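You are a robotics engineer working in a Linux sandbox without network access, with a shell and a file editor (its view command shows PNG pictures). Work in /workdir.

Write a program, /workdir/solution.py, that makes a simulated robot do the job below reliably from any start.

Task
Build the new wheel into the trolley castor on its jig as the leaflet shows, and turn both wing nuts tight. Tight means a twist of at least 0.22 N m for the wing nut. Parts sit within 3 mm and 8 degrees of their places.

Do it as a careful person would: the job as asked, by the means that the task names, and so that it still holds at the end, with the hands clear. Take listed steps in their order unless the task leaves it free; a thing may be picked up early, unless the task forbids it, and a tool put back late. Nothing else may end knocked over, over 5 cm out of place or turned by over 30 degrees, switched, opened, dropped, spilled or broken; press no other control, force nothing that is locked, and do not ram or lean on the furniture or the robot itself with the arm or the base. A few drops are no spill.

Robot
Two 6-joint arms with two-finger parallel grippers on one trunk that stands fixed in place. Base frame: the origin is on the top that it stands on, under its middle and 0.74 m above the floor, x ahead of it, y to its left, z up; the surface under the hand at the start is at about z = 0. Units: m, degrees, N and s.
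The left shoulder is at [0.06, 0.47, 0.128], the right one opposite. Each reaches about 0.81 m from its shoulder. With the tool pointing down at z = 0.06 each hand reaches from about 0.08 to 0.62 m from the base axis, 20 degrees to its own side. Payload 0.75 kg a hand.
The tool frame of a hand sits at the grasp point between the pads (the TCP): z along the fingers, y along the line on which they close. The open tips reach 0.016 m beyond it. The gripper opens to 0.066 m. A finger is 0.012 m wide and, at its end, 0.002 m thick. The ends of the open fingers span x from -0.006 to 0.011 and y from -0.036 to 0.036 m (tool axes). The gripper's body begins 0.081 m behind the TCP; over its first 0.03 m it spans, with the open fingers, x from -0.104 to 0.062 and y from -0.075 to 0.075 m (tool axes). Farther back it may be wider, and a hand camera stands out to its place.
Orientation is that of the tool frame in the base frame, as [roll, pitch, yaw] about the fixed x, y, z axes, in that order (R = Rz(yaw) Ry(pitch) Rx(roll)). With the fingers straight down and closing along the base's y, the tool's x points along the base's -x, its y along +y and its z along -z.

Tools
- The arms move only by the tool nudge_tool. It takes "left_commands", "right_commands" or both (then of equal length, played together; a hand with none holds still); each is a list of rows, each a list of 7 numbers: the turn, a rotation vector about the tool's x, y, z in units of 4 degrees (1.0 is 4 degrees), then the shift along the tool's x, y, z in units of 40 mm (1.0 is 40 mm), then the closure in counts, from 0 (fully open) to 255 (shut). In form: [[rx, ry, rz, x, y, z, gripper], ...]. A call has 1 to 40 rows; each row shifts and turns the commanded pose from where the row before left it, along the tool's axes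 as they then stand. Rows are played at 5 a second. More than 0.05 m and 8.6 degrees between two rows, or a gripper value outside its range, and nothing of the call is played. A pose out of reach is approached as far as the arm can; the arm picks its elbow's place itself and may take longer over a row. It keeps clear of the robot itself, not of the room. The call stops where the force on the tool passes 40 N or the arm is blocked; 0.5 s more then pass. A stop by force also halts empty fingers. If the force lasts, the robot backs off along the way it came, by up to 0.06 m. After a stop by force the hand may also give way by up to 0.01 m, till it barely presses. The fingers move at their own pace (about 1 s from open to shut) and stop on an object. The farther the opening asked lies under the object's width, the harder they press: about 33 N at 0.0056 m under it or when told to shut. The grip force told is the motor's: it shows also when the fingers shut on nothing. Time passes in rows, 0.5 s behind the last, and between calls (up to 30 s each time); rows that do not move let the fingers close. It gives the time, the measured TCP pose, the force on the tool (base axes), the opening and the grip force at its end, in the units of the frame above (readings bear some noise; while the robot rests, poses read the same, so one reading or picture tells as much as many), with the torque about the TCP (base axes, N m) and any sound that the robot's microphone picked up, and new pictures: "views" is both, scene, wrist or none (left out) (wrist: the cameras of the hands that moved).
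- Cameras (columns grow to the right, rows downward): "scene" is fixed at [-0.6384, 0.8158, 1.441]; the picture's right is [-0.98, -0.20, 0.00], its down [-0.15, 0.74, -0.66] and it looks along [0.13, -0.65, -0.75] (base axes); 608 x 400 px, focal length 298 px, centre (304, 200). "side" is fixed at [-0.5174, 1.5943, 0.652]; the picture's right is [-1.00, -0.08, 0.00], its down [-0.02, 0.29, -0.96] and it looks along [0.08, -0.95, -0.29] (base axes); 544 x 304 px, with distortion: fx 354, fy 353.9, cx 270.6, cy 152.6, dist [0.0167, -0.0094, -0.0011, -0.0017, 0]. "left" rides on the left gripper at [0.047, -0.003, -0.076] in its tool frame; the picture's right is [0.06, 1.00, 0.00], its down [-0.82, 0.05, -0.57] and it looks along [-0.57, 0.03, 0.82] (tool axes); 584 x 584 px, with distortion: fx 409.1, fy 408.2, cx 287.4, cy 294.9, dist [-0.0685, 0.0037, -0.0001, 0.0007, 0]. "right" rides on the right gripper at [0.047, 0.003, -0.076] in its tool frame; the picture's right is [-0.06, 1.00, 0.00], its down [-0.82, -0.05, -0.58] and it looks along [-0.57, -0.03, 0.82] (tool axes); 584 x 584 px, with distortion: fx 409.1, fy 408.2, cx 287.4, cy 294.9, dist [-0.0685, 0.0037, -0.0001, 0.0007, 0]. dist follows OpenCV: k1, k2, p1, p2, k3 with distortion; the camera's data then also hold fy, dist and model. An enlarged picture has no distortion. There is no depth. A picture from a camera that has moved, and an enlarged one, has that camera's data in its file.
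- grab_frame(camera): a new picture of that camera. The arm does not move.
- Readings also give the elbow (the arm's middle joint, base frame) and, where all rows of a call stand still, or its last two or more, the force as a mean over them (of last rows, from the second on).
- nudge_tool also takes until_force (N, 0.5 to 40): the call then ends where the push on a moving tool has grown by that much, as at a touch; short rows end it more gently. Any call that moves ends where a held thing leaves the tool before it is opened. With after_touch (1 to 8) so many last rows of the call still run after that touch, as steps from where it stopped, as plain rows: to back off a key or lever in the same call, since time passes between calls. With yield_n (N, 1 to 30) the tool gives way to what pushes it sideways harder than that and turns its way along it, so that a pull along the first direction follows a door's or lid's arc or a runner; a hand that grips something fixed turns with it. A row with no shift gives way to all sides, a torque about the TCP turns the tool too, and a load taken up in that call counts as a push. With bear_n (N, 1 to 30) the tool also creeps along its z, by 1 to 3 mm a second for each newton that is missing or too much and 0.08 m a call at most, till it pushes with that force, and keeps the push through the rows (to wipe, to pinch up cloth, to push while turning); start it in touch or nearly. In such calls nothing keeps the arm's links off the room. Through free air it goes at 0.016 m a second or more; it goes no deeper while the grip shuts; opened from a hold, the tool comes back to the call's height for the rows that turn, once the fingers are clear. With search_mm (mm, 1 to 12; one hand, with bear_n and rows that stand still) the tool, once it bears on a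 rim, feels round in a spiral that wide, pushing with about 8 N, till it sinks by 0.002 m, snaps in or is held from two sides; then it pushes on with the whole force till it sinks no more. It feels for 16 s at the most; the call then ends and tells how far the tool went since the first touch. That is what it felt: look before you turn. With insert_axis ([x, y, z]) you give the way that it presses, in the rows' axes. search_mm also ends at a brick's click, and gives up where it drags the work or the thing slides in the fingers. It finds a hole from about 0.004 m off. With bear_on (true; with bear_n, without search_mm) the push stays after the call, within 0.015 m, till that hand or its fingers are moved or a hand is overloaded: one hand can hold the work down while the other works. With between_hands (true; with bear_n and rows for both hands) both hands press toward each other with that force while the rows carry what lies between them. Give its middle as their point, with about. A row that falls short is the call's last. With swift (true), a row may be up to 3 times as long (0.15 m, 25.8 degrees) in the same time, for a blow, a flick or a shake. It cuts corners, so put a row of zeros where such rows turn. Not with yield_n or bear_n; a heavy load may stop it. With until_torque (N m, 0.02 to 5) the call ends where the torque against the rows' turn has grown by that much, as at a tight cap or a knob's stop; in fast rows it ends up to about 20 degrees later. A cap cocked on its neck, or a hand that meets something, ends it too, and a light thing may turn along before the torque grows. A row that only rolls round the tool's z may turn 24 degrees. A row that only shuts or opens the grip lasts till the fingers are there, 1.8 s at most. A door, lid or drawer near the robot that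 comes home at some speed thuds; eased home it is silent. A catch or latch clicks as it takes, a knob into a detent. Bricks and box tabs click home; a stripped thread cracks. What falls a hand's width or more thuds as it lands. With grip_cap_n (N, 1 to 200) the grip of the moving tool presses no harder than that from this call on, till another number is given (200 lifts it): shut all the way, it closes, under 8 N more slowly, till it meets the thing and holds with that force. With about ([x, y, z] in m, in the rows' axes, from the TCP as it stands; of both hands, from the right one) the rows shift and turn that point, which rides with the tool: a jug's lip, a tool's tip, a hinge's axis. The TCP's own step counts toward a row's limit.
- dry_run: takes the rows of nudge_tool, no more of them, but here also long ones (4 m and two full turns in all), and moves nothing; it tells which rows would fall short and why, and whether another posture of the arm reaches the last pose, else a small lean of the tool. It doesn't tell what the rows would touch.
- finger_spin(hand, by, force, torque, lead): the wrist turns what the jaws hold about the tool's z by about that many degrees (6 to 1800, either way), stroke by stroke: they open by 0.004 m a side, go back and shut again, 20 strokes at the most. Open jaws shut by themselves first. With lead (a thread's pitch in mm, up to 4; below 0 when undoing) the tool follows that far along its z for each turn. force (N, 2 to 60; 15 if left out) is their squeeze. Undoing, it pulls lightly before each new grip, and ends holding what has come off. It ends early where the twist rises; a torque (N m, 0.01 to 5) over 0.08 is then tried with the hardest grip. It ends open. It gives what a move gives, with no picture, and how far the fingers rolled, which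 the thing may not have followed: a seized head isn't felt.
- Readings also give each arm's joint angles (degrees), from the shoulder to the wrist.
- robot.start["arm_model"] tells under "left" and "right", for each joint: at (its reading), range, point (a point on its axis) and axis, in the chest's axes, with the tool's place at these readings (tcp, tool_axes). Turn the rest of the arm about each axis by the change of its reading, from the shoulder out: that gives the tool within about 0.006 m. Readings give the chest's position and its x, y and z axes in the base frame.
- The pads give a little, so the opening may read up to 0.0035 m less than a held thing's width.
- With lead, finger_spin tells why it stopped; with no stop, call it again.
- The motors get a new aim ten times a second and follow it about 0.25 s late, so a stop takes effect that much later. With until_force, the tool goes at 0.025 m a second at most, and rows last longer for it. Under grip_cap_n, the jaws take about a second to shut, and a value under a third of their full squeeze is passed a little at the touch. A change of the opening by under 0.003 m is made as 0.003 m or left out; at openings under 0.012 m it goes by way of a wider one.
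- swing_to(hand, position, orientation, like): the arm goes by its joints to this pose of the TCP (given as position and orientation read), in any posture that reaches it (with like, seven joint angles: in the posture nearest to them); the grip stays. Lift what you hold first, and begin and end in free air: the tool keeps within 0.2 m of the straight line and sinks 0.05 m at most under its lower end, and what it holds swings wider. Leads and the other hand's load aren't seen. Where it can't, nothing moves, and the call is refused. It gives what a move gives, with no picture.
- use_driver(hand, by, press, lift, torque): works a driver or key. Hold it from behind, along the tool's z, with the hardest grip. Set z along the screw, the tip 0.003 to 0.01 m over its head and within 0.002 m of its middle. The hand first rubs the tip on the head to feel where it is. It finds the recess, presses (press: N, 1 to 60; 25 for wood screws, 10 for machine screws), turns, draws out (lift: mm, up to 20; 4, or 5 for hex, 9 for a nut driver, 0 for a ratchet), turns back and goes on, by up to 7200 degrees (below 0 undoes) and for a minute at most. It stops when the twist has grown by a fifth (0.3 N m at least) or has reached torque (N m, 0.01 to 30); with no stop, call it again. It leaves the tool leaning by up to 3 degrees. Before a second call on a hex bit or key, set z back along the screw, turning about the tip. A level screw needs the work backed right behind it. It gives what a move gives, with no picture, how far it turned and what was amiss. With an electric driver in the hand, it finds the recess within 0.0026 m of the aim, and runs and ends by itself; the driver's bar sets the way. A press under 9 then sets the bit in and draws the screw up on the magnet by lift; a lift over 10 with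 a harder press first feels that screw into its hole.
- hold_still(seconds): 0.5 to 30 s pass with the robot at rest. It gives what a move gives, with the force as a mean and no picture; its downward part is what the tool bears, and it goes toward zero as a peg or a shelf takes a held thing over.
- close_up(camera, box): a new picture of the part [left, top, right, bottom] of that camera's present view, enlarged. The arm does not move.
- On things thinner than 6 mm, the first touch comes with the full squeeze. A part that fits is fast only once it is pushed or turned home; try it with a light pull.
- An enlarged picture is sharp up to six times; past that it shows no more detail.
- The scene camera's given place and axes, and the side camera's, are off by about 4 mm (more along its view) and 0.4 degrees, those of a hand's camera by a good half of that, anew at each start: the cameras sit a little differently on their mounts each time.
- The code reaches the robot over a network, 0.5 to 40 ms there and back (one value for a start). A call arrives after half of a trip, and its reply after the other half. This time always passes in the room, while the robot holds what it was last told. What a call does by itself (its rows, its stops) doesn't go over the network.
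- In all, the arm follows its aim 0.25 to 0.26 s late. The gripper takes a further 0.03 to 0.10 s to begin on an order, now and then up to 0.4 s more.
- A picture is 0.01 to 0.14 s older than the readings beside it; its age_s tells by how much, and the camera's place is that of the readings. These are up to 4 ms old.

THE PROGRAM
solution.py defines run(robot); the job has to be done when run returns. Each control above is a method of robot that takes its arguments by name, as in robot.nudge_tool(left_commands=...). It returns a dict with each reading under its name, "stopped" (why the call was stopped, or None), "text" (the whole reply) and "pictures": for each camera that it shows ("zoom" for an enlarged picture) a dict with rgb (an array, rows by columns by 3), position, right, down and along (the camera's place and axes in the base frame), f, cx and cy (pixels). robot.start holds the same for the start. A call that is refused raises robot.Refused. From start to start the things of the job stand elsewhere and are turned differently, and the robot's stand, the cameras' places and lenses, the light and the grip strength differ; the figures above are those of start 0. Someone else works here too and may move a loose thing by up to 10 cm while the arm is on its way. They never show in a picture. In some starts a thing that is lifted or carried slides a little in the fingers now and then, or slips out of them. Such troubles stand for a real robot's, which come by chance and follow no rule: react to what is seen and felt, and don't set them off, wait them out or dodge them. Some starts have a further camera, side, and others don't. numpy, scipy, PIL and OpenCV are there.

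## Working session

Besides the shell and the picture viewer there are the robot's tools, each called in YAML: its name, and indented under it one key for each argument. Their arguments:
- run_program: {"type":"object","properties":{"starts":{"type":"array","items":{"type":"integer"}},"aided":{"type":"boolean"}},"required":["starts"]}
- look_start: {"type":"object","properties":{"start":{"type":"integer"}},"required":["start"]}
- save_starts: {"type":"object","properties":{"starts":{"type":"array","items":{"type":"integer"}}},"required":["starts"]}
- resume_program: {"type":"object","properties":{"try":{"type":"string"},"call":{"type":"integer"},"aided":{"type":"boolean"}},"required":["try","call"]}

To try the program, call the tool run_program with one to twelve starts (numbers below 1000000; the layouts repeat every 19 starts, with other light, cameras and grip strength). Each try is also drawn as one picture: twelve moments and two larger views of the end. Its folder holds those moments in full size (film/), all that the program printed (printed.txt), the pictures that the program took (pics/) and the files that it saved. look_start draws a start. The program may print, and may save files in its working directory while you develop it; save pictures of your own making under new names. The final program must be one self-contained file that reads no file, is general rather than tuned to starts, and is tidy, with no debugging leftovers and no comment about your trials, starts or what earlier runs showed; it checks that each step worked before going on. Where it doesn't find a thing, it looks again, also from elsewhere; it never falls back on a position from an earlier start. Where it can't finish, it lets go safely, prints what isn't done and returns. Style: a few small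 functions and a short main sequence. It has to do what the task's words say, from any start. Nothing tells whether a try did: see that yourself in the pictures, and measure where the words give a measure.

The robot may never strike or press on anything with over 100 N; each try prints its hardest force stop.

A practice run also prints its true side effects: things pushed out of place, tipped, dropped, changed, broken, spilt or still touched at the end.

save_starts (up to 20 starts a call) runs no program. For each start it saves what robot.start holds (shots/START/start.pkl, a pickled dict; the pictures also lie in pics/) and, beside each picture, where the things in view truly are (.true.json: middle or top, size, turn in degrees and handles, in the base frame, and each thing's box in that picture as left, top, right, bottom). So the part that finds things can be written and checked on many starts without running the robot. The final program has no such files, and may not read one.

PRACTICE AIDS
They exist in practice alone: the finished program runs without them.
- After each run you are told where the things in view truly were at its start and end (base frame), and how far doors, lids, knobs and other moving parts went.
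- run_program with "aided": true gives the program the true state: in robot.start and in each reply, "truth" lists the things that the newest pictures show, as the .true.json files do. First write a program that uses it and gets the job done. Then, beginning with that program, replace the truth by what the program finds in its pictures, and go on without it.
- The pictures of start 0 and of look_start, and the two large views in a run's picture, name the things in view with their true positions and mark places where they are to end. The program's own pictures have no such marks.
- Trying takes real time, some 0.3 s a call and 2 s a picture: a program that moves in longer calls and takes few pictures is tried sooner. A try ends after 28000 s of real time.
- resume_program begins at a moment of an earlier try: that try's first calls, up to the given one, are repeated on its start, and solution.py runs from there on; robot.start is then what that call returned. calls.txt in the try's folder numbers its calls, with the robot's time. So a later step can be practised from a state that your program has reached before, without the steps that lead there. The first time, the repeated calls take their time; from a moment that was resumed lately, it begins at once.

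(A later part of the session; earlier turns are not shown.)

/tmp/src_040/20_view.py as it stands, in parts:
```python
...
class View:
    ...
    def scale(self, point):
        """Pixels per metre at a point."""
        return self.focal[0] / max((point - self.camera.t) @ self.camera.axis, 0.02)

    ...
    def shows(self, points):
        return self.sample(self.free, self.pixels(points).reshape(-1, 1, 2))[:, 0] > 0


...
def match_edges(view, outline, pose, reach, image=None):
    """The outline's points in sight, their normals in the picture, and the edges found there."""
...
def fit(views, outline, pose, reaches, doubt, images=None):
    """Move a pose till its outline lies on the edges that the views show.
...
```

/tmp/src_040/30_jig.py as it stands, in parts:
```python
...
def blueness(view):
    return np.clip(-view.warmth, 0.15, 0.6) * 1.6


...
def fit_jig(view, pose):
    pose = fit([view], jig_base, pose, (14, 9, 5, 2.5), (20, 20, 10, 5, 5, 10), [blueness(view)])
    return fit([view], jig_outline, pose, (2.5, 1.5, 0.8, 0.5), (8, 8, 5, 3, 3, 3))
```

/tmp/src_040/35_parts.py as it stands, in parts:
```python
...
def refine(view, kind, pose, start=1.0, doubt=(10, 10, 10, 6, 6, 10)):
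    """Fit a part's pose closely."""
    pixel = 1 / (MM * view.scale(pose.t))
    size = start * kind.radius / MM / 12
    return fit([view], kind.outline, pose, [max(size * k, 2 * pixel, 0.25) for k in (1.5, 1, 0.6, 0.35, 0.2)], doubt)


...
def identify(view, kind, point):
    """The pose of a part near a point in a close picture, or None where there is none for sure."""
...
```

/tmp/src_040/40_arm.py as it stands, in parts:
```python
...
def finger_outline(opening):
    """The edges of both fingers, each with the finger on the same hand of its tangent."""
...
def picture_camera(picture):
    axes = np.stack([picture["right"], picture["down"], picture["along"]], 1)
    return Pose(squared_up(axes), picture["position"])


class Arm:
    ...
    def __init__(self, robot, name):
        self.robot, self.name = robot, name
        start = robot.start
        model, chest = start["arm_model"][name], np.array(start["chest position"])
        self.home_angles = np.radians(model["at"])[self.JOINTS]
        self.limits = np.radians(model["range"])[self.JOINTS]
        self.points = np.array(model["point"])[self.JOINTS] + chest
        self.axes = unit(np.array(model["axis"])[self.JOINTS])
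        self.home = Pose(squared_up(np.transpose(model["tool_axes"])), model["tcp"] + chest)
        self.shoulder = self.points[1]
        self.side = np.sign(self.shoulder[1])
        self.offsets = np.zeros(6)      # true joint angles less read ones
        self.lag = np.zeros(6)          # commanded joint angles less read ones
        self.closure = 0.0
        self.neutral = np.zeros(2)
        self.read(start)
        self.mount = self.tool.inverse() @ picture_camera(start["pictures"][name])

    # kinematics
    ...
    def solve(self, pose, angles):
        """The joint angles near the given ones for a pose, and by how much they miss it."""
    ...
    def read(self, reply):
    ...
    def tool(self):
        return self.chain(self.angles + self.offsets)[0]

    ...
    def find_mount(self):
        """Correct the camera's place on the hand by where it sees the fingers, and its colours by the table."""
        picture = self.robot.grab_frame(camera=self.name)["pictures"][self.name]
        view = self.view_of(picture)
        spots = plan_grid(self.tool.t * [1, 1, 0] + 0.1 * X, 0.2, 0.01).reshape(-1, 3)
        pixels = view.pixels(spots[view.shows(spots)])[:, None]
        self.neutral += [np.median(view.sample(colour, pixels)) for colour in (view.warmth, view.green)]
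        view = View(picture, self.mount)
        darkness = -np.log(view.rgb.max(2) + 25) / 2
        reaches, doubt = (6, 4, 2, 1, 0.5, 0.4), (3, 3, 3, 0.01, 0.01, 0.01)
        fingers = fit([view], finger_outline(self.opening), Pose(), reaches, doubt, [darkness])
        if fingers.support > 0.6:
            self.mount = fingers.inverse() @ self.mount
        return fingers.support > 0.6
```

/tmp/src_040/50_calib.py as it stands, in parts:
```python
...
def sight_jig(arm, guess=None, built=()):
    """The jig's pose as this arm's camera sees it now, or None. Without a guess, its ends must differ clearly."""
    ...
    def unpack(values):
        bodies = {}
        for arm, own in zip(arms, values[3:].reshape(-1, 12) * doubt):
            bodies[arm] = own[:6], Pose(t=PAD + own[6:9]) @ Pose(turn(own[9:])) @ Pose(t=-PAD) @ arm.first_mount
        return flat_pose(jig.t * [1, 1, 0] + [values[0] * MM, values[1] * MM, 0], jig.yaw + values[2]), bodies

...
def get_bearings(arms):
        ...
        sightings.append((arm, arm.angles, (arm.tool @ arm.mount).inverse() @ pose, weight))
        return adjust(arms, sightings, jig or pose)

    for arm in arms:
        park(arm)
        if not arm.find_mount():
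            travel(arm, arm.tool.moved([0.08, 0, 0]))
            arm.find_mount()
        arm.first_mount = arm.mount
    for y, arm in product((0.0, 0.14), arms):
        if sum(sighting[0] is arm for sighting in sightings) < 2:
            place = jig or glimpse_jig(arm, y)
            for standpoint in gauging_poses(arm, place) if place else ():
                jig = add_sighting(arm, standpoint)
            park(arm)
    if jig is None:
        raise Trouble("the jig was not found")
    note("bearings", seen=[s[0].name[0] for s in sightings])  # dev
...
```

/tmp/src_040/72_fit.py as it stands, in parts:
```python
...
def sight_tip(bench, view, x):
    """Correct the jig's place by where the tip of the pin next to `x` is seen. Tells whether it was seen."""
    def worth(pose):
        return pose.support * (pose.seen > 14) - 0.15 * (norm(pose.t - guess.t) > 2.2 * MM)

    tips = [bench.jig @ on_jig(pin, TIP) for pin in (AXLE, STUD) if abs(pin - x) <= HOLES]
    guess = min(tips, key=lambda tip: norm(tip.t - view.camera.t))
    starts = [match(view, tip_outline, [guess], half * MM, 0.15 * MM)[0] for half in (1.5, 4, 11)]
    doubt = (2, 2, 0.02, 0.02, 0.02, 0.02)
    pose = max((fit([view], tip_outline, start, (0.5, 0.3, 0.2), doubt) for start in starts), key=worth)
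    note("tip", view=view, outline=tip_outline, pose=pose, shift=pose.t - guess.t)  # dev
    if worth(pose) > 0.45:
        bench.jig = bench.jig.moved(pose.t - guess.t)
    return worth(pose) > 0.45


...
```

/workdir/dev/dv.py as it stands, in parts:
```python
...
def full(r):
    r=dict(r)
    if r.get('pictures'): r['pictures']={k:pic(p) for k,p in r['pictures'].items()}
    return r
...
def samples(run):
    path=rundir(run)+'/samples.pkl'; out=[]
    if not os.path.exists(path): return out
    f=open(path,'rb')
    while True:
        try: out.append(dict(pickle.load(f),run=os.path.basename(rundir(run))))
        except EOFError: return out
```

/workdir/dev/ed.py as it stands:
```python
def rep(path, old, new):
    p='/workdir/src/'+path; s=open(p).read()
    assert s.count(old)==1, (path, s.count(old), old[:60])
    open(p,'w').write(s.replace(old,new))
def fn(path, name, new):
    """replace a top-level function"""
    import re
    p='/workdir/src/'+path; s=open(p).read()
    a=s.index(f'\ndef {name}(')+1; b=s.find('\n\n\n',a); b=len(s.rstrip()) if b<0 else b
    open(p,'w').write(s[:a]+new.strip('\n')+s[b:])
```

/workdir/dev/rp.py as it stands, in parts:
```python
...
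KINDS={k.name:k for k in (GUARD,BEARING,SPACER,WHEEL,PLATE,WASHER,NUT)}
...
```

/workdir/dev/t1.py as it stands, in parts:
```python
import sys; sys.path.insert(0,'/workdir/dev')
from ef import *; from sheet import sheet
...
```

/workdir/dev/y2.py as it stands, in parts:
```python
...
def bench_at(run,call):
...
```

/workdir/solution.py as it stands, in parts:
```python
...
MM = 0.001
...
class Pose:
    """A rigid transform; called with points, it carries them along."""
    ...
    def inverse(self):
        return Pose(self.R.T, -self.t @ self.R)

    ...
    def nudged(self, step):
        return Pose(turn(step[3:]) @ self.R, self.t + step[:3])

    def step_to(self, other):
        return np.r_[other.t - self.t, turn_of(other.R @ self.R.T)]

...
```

```bash
cd /workdir/dev; grep -n "fit(\[" ../src/*.py | cut -c1-60; grep -n "first_mount" ../src/*.py | cut -c1-80; cat > /tmp/q8.py <<'EOF'
import sys; sys.path.insert(0,'/workdir/dev')
from y2 import *
out=[]
for s in [s for s in samples('40:131') if s['tag']=='inspect'][:12]:
    p=identify(unpack(s['view']),KINDS[s['kind']],s['point']); out.append(p and (p.t.round(7).tolist(),p.seen))
b,calls=bench_at('40:131',36)
for n,e in enumerate(calls[:36]):
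    if e[1][0]=='grab_frame' and n>8:
        class R: start=b.robot.start; grab_frame=staticmethod(lambda camera: full(e[2]))
        arm=[a for a in b.arms if a.name==e[1][1]['camera']][0]; arm.robot=R
        arm.read([c[2] for c in calls[:n+1] if 'left_position' in c[2]][-1]); p=sight_jig(arm,b.jig); out.append(p and (p.t.round(7).tolist(),p.seen))
print(out)
EOF
./build.sh; python3 /tmp/q8.py > /tmp/before.txt; cat > /tmp/e9.py <<'EOF'
import sys; sys.path.insert(0,'/workdir/dev')
from ed import *
fn('20_view.py','fit','''def fit(view, outline, pose, reaches, doubt, image=None):
    """Move a pose till its outline lies on the edges that a view shows.

    reaches: how far to look for edges in each round (mm). doubt: how far off the given pose may
    be, as three shifts (mm) and three turns (degrees). The result also carries `support`, the
    share of the outline in sight that lies on an edge, and `seen`, the number of such points.
    """
    first, prior = pose, np.diag(1 / (np.array(doubt) * ([MM] * 3 + [np.pi / 180] * 3)) ** 2)
    for reach in reaches:
        pixels = max(reach * MM * view.scale(pose.t), 1.5)
        points, normals, found, _, strength = match_edges(view, outline, pose, pixels, image)
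        width = max(pixels / 3, 0.5)
        for _ in range(4):
            placed = pose(points)
            miss = ((found - view.pixels(placed)) * normals).sum(1)
            by_shift = np.stack([((view.pixels(placed + 1e-5 * axis) - view.pixels(placed)) * normals).sum(1)
                                 for axis in np.eye(3)], 1) / 1e-5
            jacobian = np.hstack([by_shift, np.cross(placed - pose.t, by_shift)])
            weight = np.clip(strength / 0.06 - 0.3, 0, 1) / (1 + (miss / width) ** 2) / (2 * width) ** 2
            information = jacobian.T @ (weight[:, None] * jacobian)
            gradient = prior @ pose.step_to(first) + jacobian.T @ (weight * miss)
            pose = pose.nudged(np.linalg.solve(prior + information, gradient))
    near = max(0.2 * MM * view.scale(pose.t), 0.8)
    _, _, _, offsets, strength = match_edges(view, outline, pose, 2 * near, image)
    pose.seen = int(np.sum((np.abs(offsets) < near) & (strength > 0.03)))
    pose.support, pose.information = pose.seen / max(len(offsets), 12), information
    return pose
''')
rep('30_jig.py','fit([view], jig_base, pose, (14, 9, 5, 2.5), (20, 20, 10, 5, 5, 10), [blueness(view)])','fit(view, jig_base, pose, (14, 9, 5, 2.5), (20, 20, 10, 5, 5, 10), blueness(view))')
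rep('30_jig.py','fit([view], jig_outline','fit(view, jig_outline')
rep('35_parts.py','fit([view], kind.outline','fit(view, kind.outline')
rep('72_fit.py','fit([view], tip_outline','fit(view, tip_outline')
rep('40_arm.py','fit([view], finger_outline(self.opening), Pose(), reaches, doubt, [darkness])','fit(view, finger_outline(self.opening), Pose(), reaches, doubt, darkness)')
rep('40_arm.py','''        self.mount = self.tool.inverse() @ picture_camera(start["pictures"][name])
''','''        # The camera's pose in the tool frame: as it is known from the fingers alone, and as it is known best.
        self.first_mount = self.mount = self.tool.inverse() @ picture_camera(start["pictures"][name])
''')
rep('40_arm.py','            self.mount = fingers.inverse() @ self.mount','            self.first_mount = self.mount = fingers.inverse() @ self.mount')
rep('50_calib.py','''        arm.first_mount = arm.mount
''','')
EOF
python3 /tmp/e9.py; ./build.sh; python3 /tmp/q8.py > /tmp/after.txt; cmp /tmp/before.txt /tmp/after.txt && echo same; wc -c /tmp/after.txt; grep -o None /tmp/after.txt | wc -l; grep -n "fit(\[" ../src/*.py
cd ..; cat > dev/final.sh <<'EOF'
#!/bin/bash
# final.sh : the finished solution.py
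cd /workdir; cat src/*.py | grep -v '  # dev$' > solution.py; python3 -m py_compile solution.py
awk 'length>120{print "long", FNR}' solution.py; grep -n -E "note\(|sample\(\"|checkpoint|Logged|truth|open\(|pickle" solution.py; wc -l solution.py
EOF
chmod +x dev/final.sh; dev/final.sh; python3 -m pyflakes solution.py 2>&1 | head; python3 - <<'EOF'
import ast,re,builtins
src=open('/workdir/solution.py').read(); t=ast.parse(src)
names=[n.name for n in ast.walk(t) if isinstance(n,(ast.FunctionDef,ast.ClassDef))]
print('unused', [n for n in names if len(re.findall(r'\b'+n+r'\b',src))<2 and not n.startswith('__')])
import symtable
top=symtable.symtable(src,'s','exec'); defined={s.get_name() for s in top.get_symbols() if s.is_assigned() or s.is_imported() or s.is_namespace()}
def walk(tb):
    for s in tb.get_symbols():
        if s.is_global() and s.is_referenced() and s.get_name() not in defined and not hasattr(builtins,s.get_name()): print('undefined',tb.get_name(),s.get_name())
        if tb.get_type()=='function' and s.is_local() and not s.is_referenced() and not s.is_free() and s.get_name() not in ('_','self') and not any(s.get_name() in [x.get_name() for x in c.get_symbols()] for c in tb.get_children()): print('unused local',tb.get_name(),s.get_name())
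    for c in tb.get_children(): walk(c)
walk(top)
print('unused const',[n for n in defined if len(re.findall(r'\b'+n+r'\b',src))<2])
print('triple blanks',len(re.findall(r'\n\n\n\n',src)))
EOF
```

```text
../src/30_jig.py:53:    pose = fit([view], jig_base, pose, (
../src/30_jig.py:54:    return fit([view], jig_outline, pose
../src/35_parts.py:138:    return fit([view], kind.outline, 
../src/40_arm.py:275:        fingers = fit([view], finger_ou
../src/72_fit.py:19:    pose = max((fit([view], tip_outline,
../src/50_calib.py:98:            bodies[arm] = own[:6], Pose(t=PAD + own[6:9]) 
../src/50_calib.py:153:        arm.first_mount = arm.mount
same
940 /tmp/after.txt
3
1814 solution.py
python3.13: No module named pyflakes
unused ['run']
unused local flanks low
unused local flanks high
unused local flanks count
unused local flanks spread
unused local genexpr .0
unused local genexpr .0
unused local genexpr .0
unused local genexpr .0
unused local guard_outline eye
unused local wheel_outline eye
unused local all_round tilt
unused local refine pixel
unused local refine size
unused local home_in sight
unused local genexpr .0
unused local genexpr .0
unused local polish kind
unused local polish degrees
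unused local genexpr .0
unused local genexpr .0
unused local genexpr .0
unused local genexpr .0
unused local finger_outline opening
unused local lambda eye
unused local genexpr .0
unused local find_mount pixels
unused local gauging_poses inward
unused local gauging_poses pose
unused local genexpr .0
unused local genexpr .0
unused local relief x
unused local relief y
unused local genexpr .0
unused local genexpr .0
unused local genexpr .0
unused local genexpr .0
unused local lambda pose
unused local easiest cost
unused local genexpr .0
unused local survey aside
unused local leaflet_share radius
unused local genexpr .0
unused local hide_twin kind
unused local inspect height
unused local genexpr .0
unused local righting_grips share
unused local righting_grips waist
unused local righting_grips pad
unused local hub_grips nut
unused local hub_grips lean
unused local genexpr .0
unused local genexpr .0
unused local genexpr .0
unused local placing held
unused local placing x
unused local genexpr .0
unused local proper_grips arm
unused local proper_grips x
unused local proper_grips spare
unused local proper_grips pitch
unused local choose_grip allowed
unused local set_down spot
unused local genexpr .0
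unused local sight_tip x
unused local genexpr .0
unused local on_pin yaws
unused local on_pin pin
unused local genexpr .0
unused local genexpr .0
unused local genexpr .0
unused const ['run']
triple blanks 0
```

```bash
cd /workdir; dev/final.sh; cp solution.py /tmp/final_041.py; rm -rf /tmp/src_041; cp -r src /tmp/src_041
```

```text
1814 solution.py
```

run_program:
  starts: [950,953,956,957,958,959,960,961,962,963,966,967]

```text
start 950: the program ran to its end; ended at 1851 s after 1346 calls; force stops 2, the hardest at 40 N; side effects: none; picture: runs/041_start950/film.png
truly, at the start (base frame, m): castor fork middle [0.273, 0.055, 0.041], turned 137.0 degrees; thread guard middle [0.235, 0.331, 0.019], turned 88.0 degrees; thread guard middle [0.233, 0.241, 0.019], turned 88.0 degrees; ball bearing middle [0.326, 0.348, 0.02], turned 88.0 degrees; ball bearing middle [0.322, 0.218, 0.02], turned 88.0 degrees; brass spacer middle [0.383, 0.388, 0.007], turned -61.0 degrees; new trolley wheel middle [0.321, -0.183, 0.027], turned 91.0 degrees; fork side plate middle [0.318, -0.303, 0.026], turned 1.0 degrees; wing nut middle [0.159, -0.205, 0.01], turned -60.0 degrees; wing nut middle [0.148, -0.314, 0.01], turned 101.0 degrees; hub parts board middle [0.279, 0.285, 0.01], turned -92.0 degrees; castor leaflet middle [0.513, 0.035, 0.133], turned -88.0 degrees; wheel board middle [0.292, -0.239, 0.01], turned -89.0 degrees; special offer card middle [0.335, 0.224, -0.203], turned -89.0 degrees; small toilet gel bottle middle [0.316, -0.175, -0.171], turned -69.0 degrees; small dish liquid bottle middle [0.401, -0.174, -0.171], turned 41.0 degrees
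truly, at the end (base frame, m): castor fork middle [0.273, 0.056, 0.041], turned 137.0 degrees; thread guard middle [0.316, 0.015, 0.059], turned 17.0 degrees; new trolley wheel middle [0.316, 0.014, 0.043], turned 153.0 degrees; fork side plate middle [0.293, 0.038, 0.069], turned 136.0 degrees; flat washer middle [0.265, 0.063, 0.067], turned 137.0 degrees; flat washer middle [0.316, 0.015, 0.066], turned 82.0 degrees; wing nut middle [0.266, 0.063, 0.078], turned 163.0 degrees; wing nut middle [0.316, 0.015, 0.077], turned 32.0 degrees; hub parts board middle [0.278, 0.286, 0.01], turned -92.0 degrees; wheel board middle [0.292, -0.239, 0.01], turned -89.0 degrees; small floor cleaner bottle middle [0.317, -0.271, -0.171], turned -14.0 degrees; shelf divider middle [0.258, 0.274, -0.214], turned -89.0 degrees; shelf divider middle [0.296, 0.274, -0.214], turned -89.0 degrees; small bathroom cleaner bottle middle [0.269, 0.476, -0.229], turned -179.0 degrees; small toilet gel bottle middle [0.402, -0.27, -0.171], turned 111.0 degrees; small toilet gel bottle middle [0.316, -0.175, -0.171], turned -69.0 degrees
Trying again: the right arm was stopped in row 6 (right hand): the force on the tool passed its limit at 40 N (the readings are from after the stop); the commanded pose is now the measured one
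Trying again: the right arm was stopped in row 6 (right hand): the force on the tool passed its limit at 40 N (the readings are from after the stop); the commanded pose is now the measured one
Trying again: the wing nut did not come up in the fingers
The castor is built and both wing nuts are tight.

start 953: the program ran to its end; ended at 1116 s after 827 calls; force stops 0; side effects: none; picture: runs/041_start953/film.png
truly, at the start (base frame, m): castor fork middle [0.275, 0.05, 0.041], turned 40.0 degrees; thread guard middle [0.239, 0.342, 0.019], turned 100.0 degrees; thread guard middle [0.255, 0.254, 0.019], turned 100.0 degrees; ball bearing middle [0.324, 0.378, 0.02], turned 100.0 degrees; ball bearing middle [0.347, 0.25, 0.02], turned 100.0 degrees; brass spacer middle [0.366, 0.366, 0.014], turned -78.0 degrees; new trolley wheel middle [0.305, -0.162, 0.027], turned 89.0 degrees; fork side plate middle [0.298, -0.282, 0.026], turned -1.0 degrees; wing nut middle [0.132, -0.334, 0.01], turned -174.0 degrees; wing nut middle [0.168, -0.295, 0.011], turned 176.0 degrees; wheel board middle [0.274, -0.217, 0.01], turned -91.0 degrees; castor leaflet middle [0.504, 0.054, 0.133], turned -91.0 degrees; hub parts board middle [0.291, 0.306, 0.01], turned -80.0 degrees
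truly, at the end (base frame, m): castor fork middle [0.275, 0.05, 0.041], turned 40.0 degrees; thread guard middle [0.229, 0.012, 0.059], turned -22.0 degrees; thread guard middle [0.229, 0.012, 0.027], turned 10.0 degrees; new trolley wheel middle [0.229, 0.012, 0.043], turned 83.0 degrees; fork side plate middle [0.253, 0.033, 0.069], turned 40.0 degrees; flat washer middle [0.229, 0.013, 0.066], turned 91.0 degrees; flat washer middle [0.283, 0.057, 0.067], turned 91.0 degrees; wing nut middle [0.283, 0.057, 0.078], turned -26.0 degrees; wing nut middle [0.229, 0.012, 0.077], turned 159.0 degrees; hub parts board middle [0.291, 0.306, 0.01], turned -80.0 degrees; wheel board middle [0.274, -0.217, 0.01], turned -91.0 degrees
The castor is built and both wing nuts are tight.

start 956: the program ran to its end; ended at 1306 s after 977 calls; force stops 0; side effects: none; picture: runs/041_start956/film.png
truly, at the start (base frame, m): castor fork middle [0.224, 0.156, 0.041], turned -175.0 degrees; thread guard middle [0.217, 0.362, 0.019], turned 94.0 degrees; thread guard middle [0.223, 0.272, 0.019], turned 94.0 degrees; ball bearing middle [0.305, 0.388, 0.02], turned 94.0 degrees; ball bearing middle [0.314, 0.259, 0.02], turned 94.0 degrees; brass spacer middle [0.35, 0.43, 0.007], turned -27.0 degrees; new trolley wheel middle [0.31, -0.177, 0.025], turned -5.0 degrees; fork side plate middle [0.335, -0.261, 0.026], turned 4.0 degrees; wing nut middle [0.198, -0.352, 0.01], turned 40.0 degrees; wing nut middle [0.17, -0.201, 0.01], turned -60.0 degrees; castor leaflet middle [0.504, 0.015, 0.133], turned -83.0 degrees; wheel board middle [0.305, -0.198, 0.01], turned -86.0 degrees; hub parts board middle [0.265, 0.32, 0.01], turned -86.0 degrees
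truly, at the end (base frame, m): castor fork middle [0.224, 0.156, 0.041], turned -175.0 degrees; thread guard middle [0.284, 0.161, 0.027], turned 67.0 degrees; thread guard middle [0.284, 0.162, 0.059], turned 125.0 degrees; ball bearing middle [0.284, 0.162, 0.033], turned 137.0 degrees; ball bearing middle [0.284, 0.162, 0.053], turned 161.0 degrees; brass spacer middle [0.284, 0.161, 0.043], turned -115.0 degrees; new trolley wheel middle [0.284, 0.162, 0.043], turned -1.0 degrees; fork side plate middle [0.251, 0.159, 0.069], turned -175.0 degrees; flat washer middle [0.214, 0.155, 0.067], turned 27.0 degrees; flat washer middle [0.284, 0.162, 0.066], turned 13.0 degrees; wing nut middle [0.214, 0.155, 0.078], turned 167.0 degrees; wing nut middle [0.284, 0.162, 0.077], turned -144.0 degrees; hub parts board middle [0.264, 0.321, 0.01], turned -86.0 degrees; wheel board middle [0.305, -0.199, 0.01], turned -86.0 degrees
Trying again: the wing nut is no longer where it was
The castor is built and both wing nuts are tight.

start 957: the program ran to its end; ended at 1050 s after 791 calls; force stops 0; side effects: none; picture: runs/041_start957/film.png
truly, at the start (base frame, m): castor fork middle [0.283, -0.022, 0.041], turned -5.0 degrees; thread guard middle [0.255, 0.337, 0.019], turned 87.0 degrees; thread guard middle [0.251, 0.247, 0.019], turned 87.0 degrees; ball bearing middle [0.346, 0.352, 0.02], turned 87.0 degrees; ball bearing middle [0.34, 0.222, 0.02], turned 87.0 degrees; brass spacer middle [0.378, 0.333, 0.014], turned -27.0 degrees; new trolley wheel middle [0.311, -0.177, 0.027], turned 87.0 degrees; fork side plate middle [0.3, -0.296, 0.026], turned -3.0 degrees; castor leaflet middle [0.519, 0.055, 0.133], turned -92.0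 degrees; wheel board middle [0.278, -0.23, 0.01], turned -93.0 degrees; hub parts board middle [0.298, 0.289, 0.01], turned -93.0 degrees
truly, at the end (base frame, m): castor fork middle [0.283, -0.022, 0.041], turned -5.0 degrees; thread guard middle [0.224, -0.017, 0.027], turned 58.0 degrees; thread guard middle [0.223, -0.016, 0.059], turned 116.0 degrees; ball bearing middle [0.223, -0.016, 0.033], turned -142.0 degrees; ball bearing middle [0.223, -0.017, 0.053], turned -128.0 degrees; brass spacer middle [0.223, -0.017, 0.043], turned 89.0 degrees; new trolley wheel middle [0.223, -0.017, 0.043], turned 37.0 degrees; fork side plate middle [0.256, -0.019, 0.069], turned -5.0 degrees; flat washer middle [0.293, -0.023, 0.067], turned 44.0 degrees; wing nut middle [0.293, -0.023, 0.078], turned -83.0 degrees; hub parts board middle [0.297, 0.291, 0.01], turned -93.0 degrees; wheel board middle [0.278, -0.23, 0.01], turned -93.0 degrees; small bathroom cleaner bottle middle [0.301, 0.485, -0.229], turned 177.0 degrees
The castor is built and both wing nuts are tight.

start 958: the program ran to its end; ended at 1094 s after 892 calls; force stops 0; side effects: none; picture: runs/041_start958/film.png
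truly, at the start (base frame, m): castor fork middle [0.227, 0.049, 0.041], turned -23.0 degrees; thread guard middle [0.18, 0.34, 0.019], turned 93.0 degrees; thread guard middle [0.185, 0.25, 0.019], turned 93.0 degrees; ball bearing middle [0.276, 0.235, 0.02], turned 93.0 degrees; brass spacer middle [0.314, 0.26, 0.014], turned 134.0 degrees; new trolley wheel middle [0.29, -0.165, 0.027], turned 93.0 degrees; fork side plate middle [0.292, -0.285, 0.026], turned 3.0 degrees; castor leaflet middle [0.476, 0.056, 0.133], turned -86.0 degrees; wheel board middle [0.263, -0.221, 0.01], turned -87.0 degrees; hub parts board middle [0.228, 0.297, 0.01], turned -87.0 degrees
truly, at the end (base frame, m): castor fork middle [0.227, 0.049, 0.041], turned -23.0 degrees; thread guard middle [0.172, 0.073, 0.059], turned 69.0 degrees; thread guard middle [0.172, 0.072, 0.027], turned 88.0 degrees; new trolley wheel middle [0.172, 0.072, 0.043], turned -169.0 degrees; fork side plate middle [0.202, 0.06, 0.069], turned -22.0 degrees; flat washer middle [0.236, 0.044, 0.067], turned 175.0 degrees; flat washer middle [0.172, 0.072, 0.066], turned 106.0 degrees; wing nut middle [0.236, 0.045, 0.078], turned 109.0 degrees; wing nut middle [0.172, 0.072, 0.077], turned -68.0 degrees; hub parts board middle [0.227, 0.298, 0.01], turned -87.0 degrees; wheel board middle [0.262, -0.222, 0.01], turned -86.0 degrees; castor leaflet middle [0.476, 0.056, 0.133], turned -86.0 degrees
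The castor is built and both wing nuts are tight.

start 959: the program ran to its end; ended at 1216 s after 984 calls; force stops 0; side effects: none; picture: runs/041_start959/film.png
truly, at the start (base frame, m): castor fork middle [0.228, -0.007, 0.041], turned -86.0 degrees; thread guard middle [0.189, 0.271, 0.019], turned 95.0 degrees; thread guard middle [0.197, 0.182, 0.019], turned 95.0 degrees; ball bearing middle [0.288, 0.17, 0.02], turned 95.0 degrees; brass spacer middle [0.321, 0.23, 0.014], turned -168.0 degrees; new trolley wheel middle [0.309, -0.217, 0.027], turned 94.0 degrees; fork side plate middle [0.312, -0.337, 0.026], turned 4.0 degrees; castor leaflet middle [0.485, 0.01, 0.133], turned -89.0 degrees; wheel board middle [0.283, -0.274, 0.01], turned -86.0 degrees; hub parts board middle [0.238, 0.23, 0.01], turned -85.0 degrees
truly, at the end (base frame, m): castor fork middle [0.228, -0.007, 0.041], turned -86.0 degrees; thread guard middle [0.224, 0.052, 0.059], turned 26.0 degrees; thread guard middle [0.224, 0.052, 0.027], turned 56.0 degrees; ball bearing middle [0.224, 0.052, 0.052], turned 39.0 degrees; ball bearing middle [0.224, 0.052, 0.033], turned 92.0 degrees; brass spacer middle [0.224, 0.053, 0.043], turned -168.0 degrees; new trolley wheel middle [0.224, 0.052, 0.043], turned 113.0 degrees; fork side plate middle [0.226, 0.019, 0.069], turned -86.0 degrees; flat washer middle [0.228, -0.017, 0.067], turned 116.0 degrees; flat washer middle [0.224, 0.052, 0.066], turned 115.0 degrees; wing nut middle [0.229, -0.017, 0.078], turned 119.0 degrees; wing nut middle [0.224, 0.053, 0.077], turned 18.0 degrees; wheel board middle [0.282, -0.274, 0.01], turned -86.0 degrees; hub parts board middle [0.238, 0.231, 0.01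], turned -85.0 degrees
The castor is built and both wing nuts are tight.

start 960: the program ran to its end; ended at 1571 s after 1171 calls; force stops 0; side effects: none; picture: runs/041_start960/film.png
truly, at the start (base frame, m): castor fork middle [0.237, -0.085, 0.041], turned -177.0 degrees; thread guard middle [0.198, 0.283, 0.019], turned 97.0 degrees; thread guard middle [0.208, 0.193, 0.019], turned 97.0 degrees; ball bearing middle [0.3, 0.184, 0.02], turned 97.0 degrees; new trolley wheel middle [0.315, -0.216, 0.027], turned 94.0 degrees; fork side plate middle [0.319, -0.336, 0.026], turned 4.0 degrees; wheel board middle [0.289, -0.273, 0.01], turned -86.0 degrees; castor leaflet middle [0.502, 0.032, 0.133], turned -86.0 degrees; hub parts board middle [0.248, 0.243, 0.01], turned -83.0 degrees
truly, at the end (base frame, m): castor fork middle [0.237, -0.085, 0.041], turned -177.0 degrees; thread guard middle [0.297, -0.081, 0.059], turned 89.0 degrees; thread guard middle [0.297, -0.082, 0.027], turned 47.0 degrees; ball bearing middle [0.297, -0.082, 0.052], turned 84.0 degrees; new trolley wheel middle [0.297, -0.082, 0.043], turned 54.0 degrees; fork side plate middle [0.265, -0.083, 0.069], turned -177.0 degrees; flat washer middle [0.227, -0.085, 0.067], turned -10.0 degrees; flat washer middle [0.297, -0.081, 0.066], turned 155.0 degrees; wing nut middle [0.227, -0.085, 0.078], turned 106.0 degrees; wing nut middle [0.297, -0.082, 0.077], turned -27.0 degrees; wheel board middle [0.289, -0.273, 0.01], turned -86.0 degrees; hub parts board middle [0.247, 0.244, 0.01], turned -83.0 degrees
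Trying again: the left arm was stopped in row 5 (left hand): the held thing left the tool; the commanded pose is now the measured one
Trying again: the right arm was stopped in row 3 (right hand): the held thing left the tool; the commanded pose is now the measured one
Trying again: the wing nut could not be got into the right grip
The castor is built and both wing nuts are tight.

start 961: the program ran to its end; ended at 998 s after 790 calls; force stops 0; side effects: none; picture: runs/041_start961/film.png
truly, at the start (base frame, m): castor fork middle [0.212, 0.023, 0.041], turned 1.0 degrees; thread guard middle [0.201, 0.361, 0.019], turned 85.0 degrees; thread guard middle [0.193, 0.271, 0.019], turned 85.0 degrees; ball bearing middle [0.293, 0.372, 0.02], turned 85.0 degrees; ball bearing middle [0.28, 0.243, 0.02], turned 85.0 degrees; brass spacer middle [0.267, 0.341, 0.014], turned 120.0 degrees; new trolley wheel middle [0.218, -0.168, 0.026], turned 126.0 degrees; fork side plate middle [0.216, -0.274, 0.026], turned -5.0 degrees; castor leaflet middle [0.453, 0.058, 0.133], turned -94.0 degrees; wheel board middle [0.197, -0.207, 0.01], turned -95.0 degrees; hub parts board middle [0.242, 0.312, 0.01], turned -95.0 degrees
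truly, at the end (base frame, m): castor fork middle [0.212, 0.023, 0.041], turned 1.0 degrees; thread guard middle [0.152, 0.022, 0.027], turned 55.0 degrees; thread guard middle [0.152, 0.022, 0.059], turned 102.0 degrees; new trolley wheel middle [0.153, 0.021, 0.043], turned 98.0 degrees; fork side plate middle [0.185, 0.023, 0.069], turned 1.0 degrees; flat washer middle [0.222, 0.022, 0.067], turned 42.0 degrees; flat washer middle [0.152, 0.022, 0.066], turned -37.0 degrees; wing nut middle [0.152, 0.022, 0.077], turned -44.0 degrees; wing nut middle [0.222, 0.023, 0.078], turned 117.0 degrees; hub parts board middle [0.241, 0.312, 0.01], turned -95.0 degrees; wheel board middle [0.197, -0.207, 0.01], turned -95.0 degrees; castor leaflet middle [0.453, 0.058, 0.133], turned -94.0 degrees
The castor is built and both wing nuts are tight.

start 962: the program ran to its end; ended at 1264 s after 927 calls; force stops 0; side effects: none; picture: runs/041_start962/film.png
truly, at the start (base frame, m): castor fork middle [0.238, 0.106, 0.041], turned -170.0 degrees; thread guard middle [0.252, 0.352, 0.019], turned 87.0 degrees; thread guard middle [0.248, 0.263, 0.019], turned 87.0 degrees; ball bearing middle [0.343, 0.368, 0.02], turned 87.0 degrees; ball bearing middle [0.337, 0.238, 0.02], turned 87.0 degrees; brass spacer middle [0.308, 0.387, 0.014], turned -10.0 degrees; new trolley wheel middle [0.293, -0.171, 0.026], turned -157.0 degrees; fork side plate middle [0.3, -0.286, 0.026], turned -2.0 degrees; flat washer middle [0.22, -0.123, 0.017], turned 88.0 degrees; wing nut middle [0.177, -0.24, 0.01], turned -114.0 degrees; wing nut middle [0.137, -0.326, 0.01], turned 67.0 degrees; wheel board middle [0.277, -0.22, 0.01], turned -92.0 degrees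; castor leaflet middle [0.51, 0.0, 0.133], turned -95.0 degrees; hub parts board middle [0.295, 0.305, 0.01], turned -93.0 degrees
truly, at the end (base frame, m): castor fork middle [0.238, 0.107, 0.041], turned -170.0 degrees; thread guard middle [0.297, 0.117, 0.059], turned 130.0 degrees; thread guard middle [0.297, 0.117, 0.027], turned 74.0 degrees; new trolley wheel middle [0.297, 0.117, 0.043], turned -71.0 degrees; fork side plate middle [0.265, 0.111, 0.069], turned -170.0 degrees; flat washer middle [0.296, 0.117, 0.066], turned -41.0 degrees; flat washer middle [0.228, 0.106, 0.067], turned 100.0 degrees; wing nut middle [0.297, 0.117, 0.077], turned -140.0 degrees; wing nut middle [0.228, 0.105, 0.078], turned -24.0 degrees; hub parts board middle [0.294, 0.306, 0.01], turned -92.0 degrees; wheel board middle [0.277, -0.22, 0.01], turned -92.0 degrees
The castor is built and both wing nuts are tight.

start 963: the program ran to its end; ended at 1158 s after 938 calls; force stops 0; side effects: none; picture: runs/041_start963/film.png
truly, at the start (base frame, m): castor fork middle [0.224, -0.002, 0.041], turned -22.0 degrees; thread guard middle [0.217, 0.308, 0.019], turned 88.0 degrees; thread guard middle [0.214, 0.218, 0.019], turned 88.0 degrees; ball bearing middle [0.307, 0.325, 0.02], turned 88.0 degrees; ball bearing middle [0.303, 0.195, 0.02], turned 88.0 degrees; brass spacer middle [0.356, 0.299, 0.007], turned 87.0 degrees; new trolley wheel middle [0.297, -0.191, 0.027], turned 91.0 degrees; fork side plate middle [0.293, -0.311, 0.026], turned 1.0 degrees; wing nut middle [0.123, -0.345, 0.01], turned -11.0 degrees; wing nut middle [0.185, -0.175, 0.018], turned 44.0 degrees; castor leaflet middle [0.478, 0.062, 0.133], turned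 -92.0 degrees; hub parts board middle [0.26, 0.262, 0.01], turned -92.0 degrees; wheel board middle [0.267, -0.247, 0.01], turned -89.0 degrees
truly, at the end (base frame, m): castor fork middle [0.224, -0.002, 0.041], turned -22.0 degrees; thread guard middle [0.169, 0.021, 0.027], turned 20.0 degrees; thread guard middle [0.168, 0.021, 0.059], turned 97.0 degrees; new trolley wheel middle [0.168, 0.02, 0.043], turned 37.0 degrees; fork side plate middle [0.199, 0.009, 0.069], turned -23.0 degrees; flat washer middle [0.233, -0.007, 0.067], turned 25.0 degrees; flat washer middle [0.168, 0.021, 0.066], turned -50.0 degrees; wing nut middle [0.233, -0.006, 0.078], turned -69.0 degrees; wing nut middle [0.168, 0.021, 0.077], turned -37.0 degrees; hub parts board middle [0.259, 0.262, 0.01], turned -92.0 degrees; wheel board middle [0.266, -0.248, 0.01], turned -89.0 degrees; castor leaflet middle [0.478, 0.062, 0.133], turned -92.0 degrees
The castor is built and both wing nuts are tight.

start 966: the program ran to its end; ended at 1125 s after 884 calls; force stops 0; side effects: none; picture: runs/041_start966/film.png
truly, at the start (base frame, m): castor fork middle [0.267, -0.001, 0.041], turned -15.0 degrees; thread guard middle [0.229, 0.336, 0.019], turned 91.0 degrees; thread guard middle [0.23, 0.246, 0.019], turned 91.0 degrees; ball bearing middle [0.32, 0.227, 0.02], turned 91.0 degrees; brass spacer middle [0.378, 0.298, 0.007], turned -88.0 degrees; new trolley wheel middle [0.314, -0.173, 0.027], turned 91.0 degrees; fork side plate middle [0.31, -0.293, 0.026], turned 1.0 degrees; castor leaflet middle [0.515, 0.061, 0.133], turned -89.0 degrees; hub parts board middle [0.275, 0.292, 0.01], turned -89.0 degrees; wheel board middle [0.284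, -0.228, 0.01], turned -89.0 degrees
truly, at the end (base frame, m): castor fork middle [0.267, -0.001, 0.041], turned -16.0 degrees; thread guard middle [0.21, 0.015, 0.027], turned 30.0 degrees; thread guard middle [0.209, 0.014, 0.059], turned 104.0 degrees; ball bearing middle [0.21, 0.014, 0.033], turned -138.0 degrees; ball bearing middle [0.209, 0.014, 0.052], turned 149.0 degrees; new trolley wheel middle [0.21, 0.014, 0.043], turned 30.0 degrees; fork side plate middle [0.241, 0.007, 0.069], turned -16.0 degrees; flat washer middle [0.277, -0.004, 0.067], turned 33.0 degrees; flat washer middle [0.209, 0.014, 0.066], turned 35.0 degrees; wing nut middle [0.209, 0.015, 0.077], turned 165.0 degrees; wing nut middle [0.277, -0.004, 0.078], turned 103.0 degrees; hub parts board middle [0.273, 0.293, 0.01], turned -90.0 degrees; wheel board middle [0.284, -0.228, 0.01], turned -89.0 degrees; small bathroom cleaner bottle middle [0.266, 0.487, -0.229], turned -179.0 degrees
The castor is built and both wing nuts are tight.

start 967: the program ran to its end; ended at 1296 s after 1007 calls; force stops 0; side effects: none; picture: runs/041_start967/film.png
truly, at the start (base frame, m): castor fork middle [0.152, 0.046, 0.041], turned 83.0 degrees; thread guard middle [0.171, 0.324, 0.019], turned 91.0 degrees; thread guard middle [0.172, 0.234, 0.019], turned 91.0 degrees; ball bearing middle [0.261, 0.345, 0.02], turned 91.0 degrees; ball bearing middle [0.262, 0.215, 0.02], turned 91.0 degrees; brass spacer middle [0.312, 0.294, 0.007], turned -92.0 degrees; new trolley wheel middle [0.256, -0.185, 0.027], turned 91.0 degrees; fork side plate middle [0.252, -0.305, 0.026], turned 1.0 degrees; wing nut middle [0.095, -0.207, 0.01], turned -153.0 degrees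; castor leaflet middle [0.458, 0.022, 0.133], turned -89.0 degrees; wheel board middle [0.227, -0.24, 0.01], turned -89.0 degrees; hub parts board middle [0.216, 0.28, 0.01], turned -89.0 degrees
truly, at the end (base frame, m): castor fork middle [0.152, 0.046, 0.041], turned 83.0 degrees; thread guard middle [0.145, -0.013, 0.059], turned -23.0 degrees; thread guard middle [0.145, -0.013, 0.027], turned 21.0 degrees; new trolley wheel middle [0.144, -0.014, 0.043], turned 114.0 degrees; fork side plate middle [0.149, 0.018, 0.069], turned 83.0 degrees; flat washer middle [0.153, 0.057, 0.067], turned 89.0 degrees; flat washer middle [0.144, -0.014, 0.066], turned 117.0 degrees; wing nut middle [0.153, 0.056, 0.078], turned -147.0 degrees; wing nut middle [0.144, -0.014, 0.077], turned 113.0 degrees; hub parts board middle [0.215, 0.281, 0.01], turned -90.0 degrees; wheel board middle [0.226, -0.241, 0.01], turned -89.0 degrees; small bathroom cleaner bottle middle [0.207, 0.475, -0.229], turned -179.0 degrees; wire basket middle [0.329, 0.476, -0.23], turned -89.0 degrees
Trying again: the right arm was stopped in row 3 (right hand): the held thing left the tool; the commanded pose is now the measured one
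The castor is built and both wing nuts are tight.
```

```bash
cd /workdir && cmp solution.py /tmp/final_041.py && echo same && wc -l solution.py && ls runs | tail -15 && ls runs/041_start957 && ls runs/041_start957/pics | tail -10 && cat runs/041_start957/printed.txt && echo ---- && cat runs/041_start950/printed.txt
```

```text
same
1814 solution.py
040_start138
040_start139
040_start142
041_start950
041_start953
041_start956
041_start957
041_start958
041_start959
041_start960
041_start961
041_start962
041_start963
041_start966
041_start967
calls.txt
film
film.png
pics
printed.txt
solution.py
696_zoom.json
696_zoom.png
713_zoom.json
713_zoom.png
754_zoom.json
754_zoom.png
777_zoom.json
777_zoom.png
845_zoom.json
845_zoom.png
The castor is built and both wing nuts are tight.
----
Trying again: the right arm was stopped in row 6 (right hand): the force on the tool passed its limit at 40 N (the readings are from after the stop); the commanded pose is now the measured one
Trying again: the right arm was stopped in row 6 (right hand): the force on the tool passed its limit at 40 N (the readings are from after the stop); the commanded pose is now the measured one
Trying again: the wing nut did not come up in the fingers
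The castor is built and both wing nuts are tight.
```

```bash
cd /workdir && grep -n -i -E "stop|force" runs/041_start950/calls.txt | cut -c1-260 | head -40; wc -l runs/041_start950/calls.txt
```

```text
1346 runs/041_start950/calls.txt
```

View /workdir/runs/041_start957/film.png

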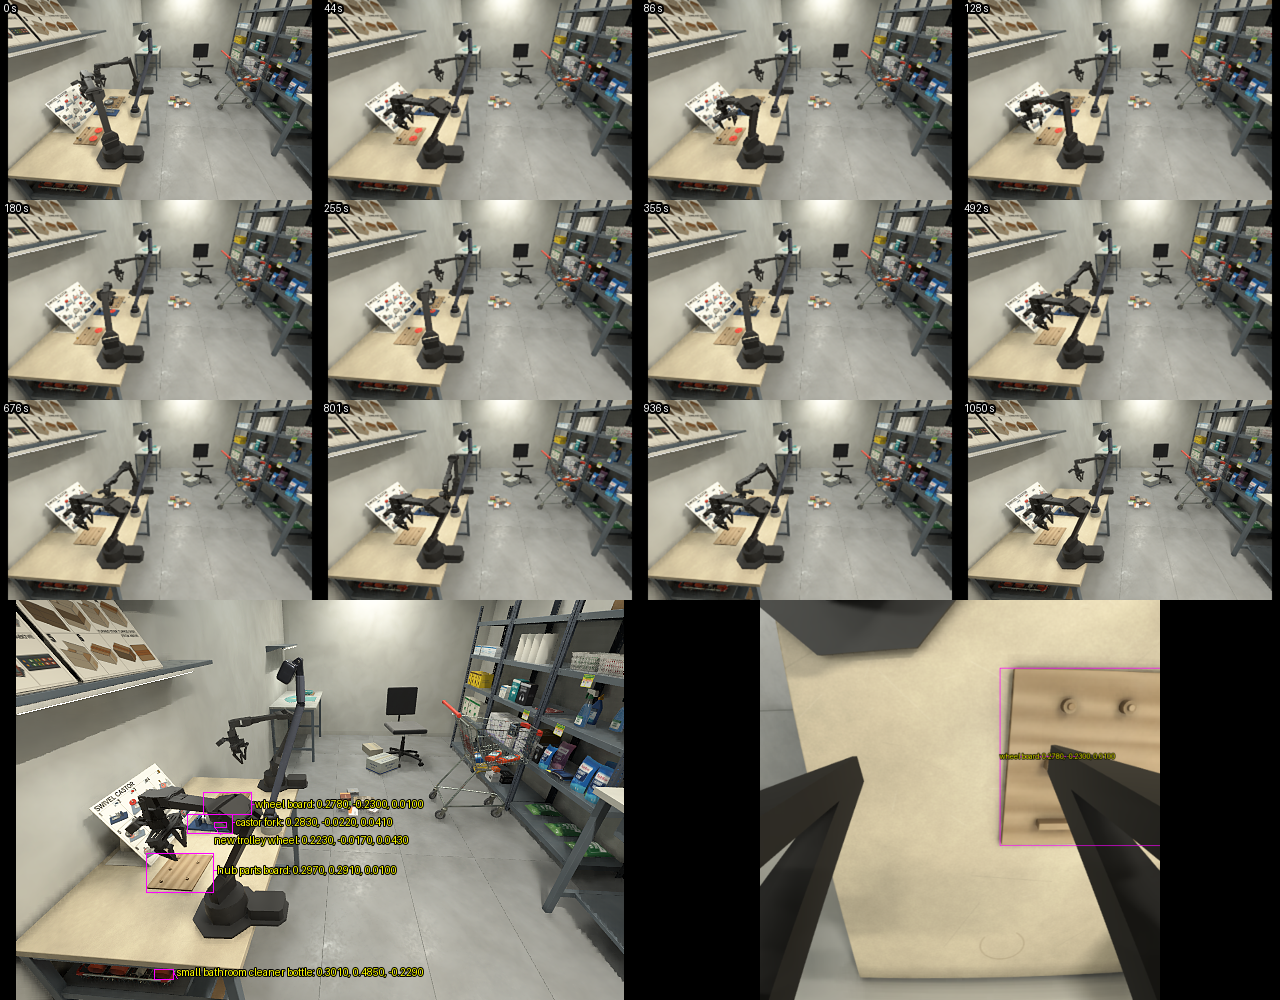

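```bash
cd /workdir && head -5 runs/041_start950/calls.txt | cut -c1-300; ls runs/041_start950/film runs/041_start957/film; ls runs/041_start950/pics | grep png | tr '\n' ' '
```

```text
1 3.2 s nudge_tool
2 3.2 s grab_frame
3 6.8 s nudge_tool
4 6.8 s grab_frame
5 10.8 s nudge_tool
runs/041_start950/film:
00_0s.png
01_57s.png
02_113s.png
03_175s.png
04_272s.png
05_431s.png
06_662s.png
07_815s.png
08_1008s.png
09_1246s.png
10_1535s.png
11_1851s.png

runs/041_start957/film:
00_0s.png
01_44s.png
02_86s.png
03_128s.png
04_180s.png
05_255s.png
06_355s.png
07_492s.png
08_676s.png
09_801s.png
10_936s.png
11_1050s.png
000_left.png 000_right.png 000_scene.png 000_side.png 002_left.png 005_right.png 007_left.png 010_left.png 012_left.png 015_left.png 018_left.png 020_left.png 023_left.png 025_left.png 029_right.png 032_right.png 035_right.png 037_right.png 040_right.png 043_right.png 045_right.png 049_left.png 053_zoom.png 059_zoom.png 074_zoom.png 098_zoom.png 1055_zoom.png 1058_left.png 1061_zoom.png 1065_right.png 1067_right.png 1069_right.png 1073_zoom.png 1077_right.png 1079_right.png 1082_zoom.png 1090_left.png 1094_zoom.png 1097_right.png 1103_left.png 1107_zoom.png 1110_right.png 1113_zoom.png 1141_zoom.png 1146_zoom.png 1175_zoom.png 1181_zoom.png 1195_left.png 1200_zoom.png 1204_right.png 1207_zoom.png 1239_zoom.png 1245_zoom.png 1257_zoom.png 1276_zoom.png 1307_zoom.png 1340_zoom.png 138_zoom.png 1411_zoom.png 217_zoom.png 252_left.png 256_zoom.png 260_left.png 262_zoom.png 264_zoom.png 267_zoom.png 271_zoom.png 284_zoom.png 304_zoom.png 307_left.png 311_zoom.png 315_zoom.png 327_zoom.png 352_zoom.png 379_zoom.png 382_left.png 386_zoom.png 419_zoom.png 423_zoom.png 435_zoom.png 452_zoom.png 457_zoom.png 459_zoom.png 474_zoom.png 479_zoom.png 497_zoom.png 503_zoom.png 507_zoom.png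 518_zoom.png 539_zoom.png 571_zoom.png 575_zoom.png 586_zoom.png 608_zoom.png 612_right.png 615_zoom.png 619_zoom.png 633_zoom.png 642_zoom.png 647_zoom.png 651_zoom.png 662_zoom.png 682_zoom.png 696_zoom.png 700_zoom.png 713_zoom.png 736_zoom.png 740_left.png 743_right.png 746_zoom.png 751_zoom.png 765_zoom.png 787_zoom.png 789_zoom.png 794_left.png 798_zoom.png 801_left.png 803_zoom.png 805_zoom.png 809_right.png 812_zoom.png 815_zoom.png 818_left.png 821_zoom.png 825_right.png 828_left.png 831_zoom.png 836_right.png 839_left.png 842_zoom.png 847_right.png 850_left.png 853_right.png 856_left.png 860_right.png 864_zoom.png 873_zoom.png 898_zoom.png 901_zoom.png 917_zoom.png 928_zoom.png 965_zoom.png 994_zoom.png 
```

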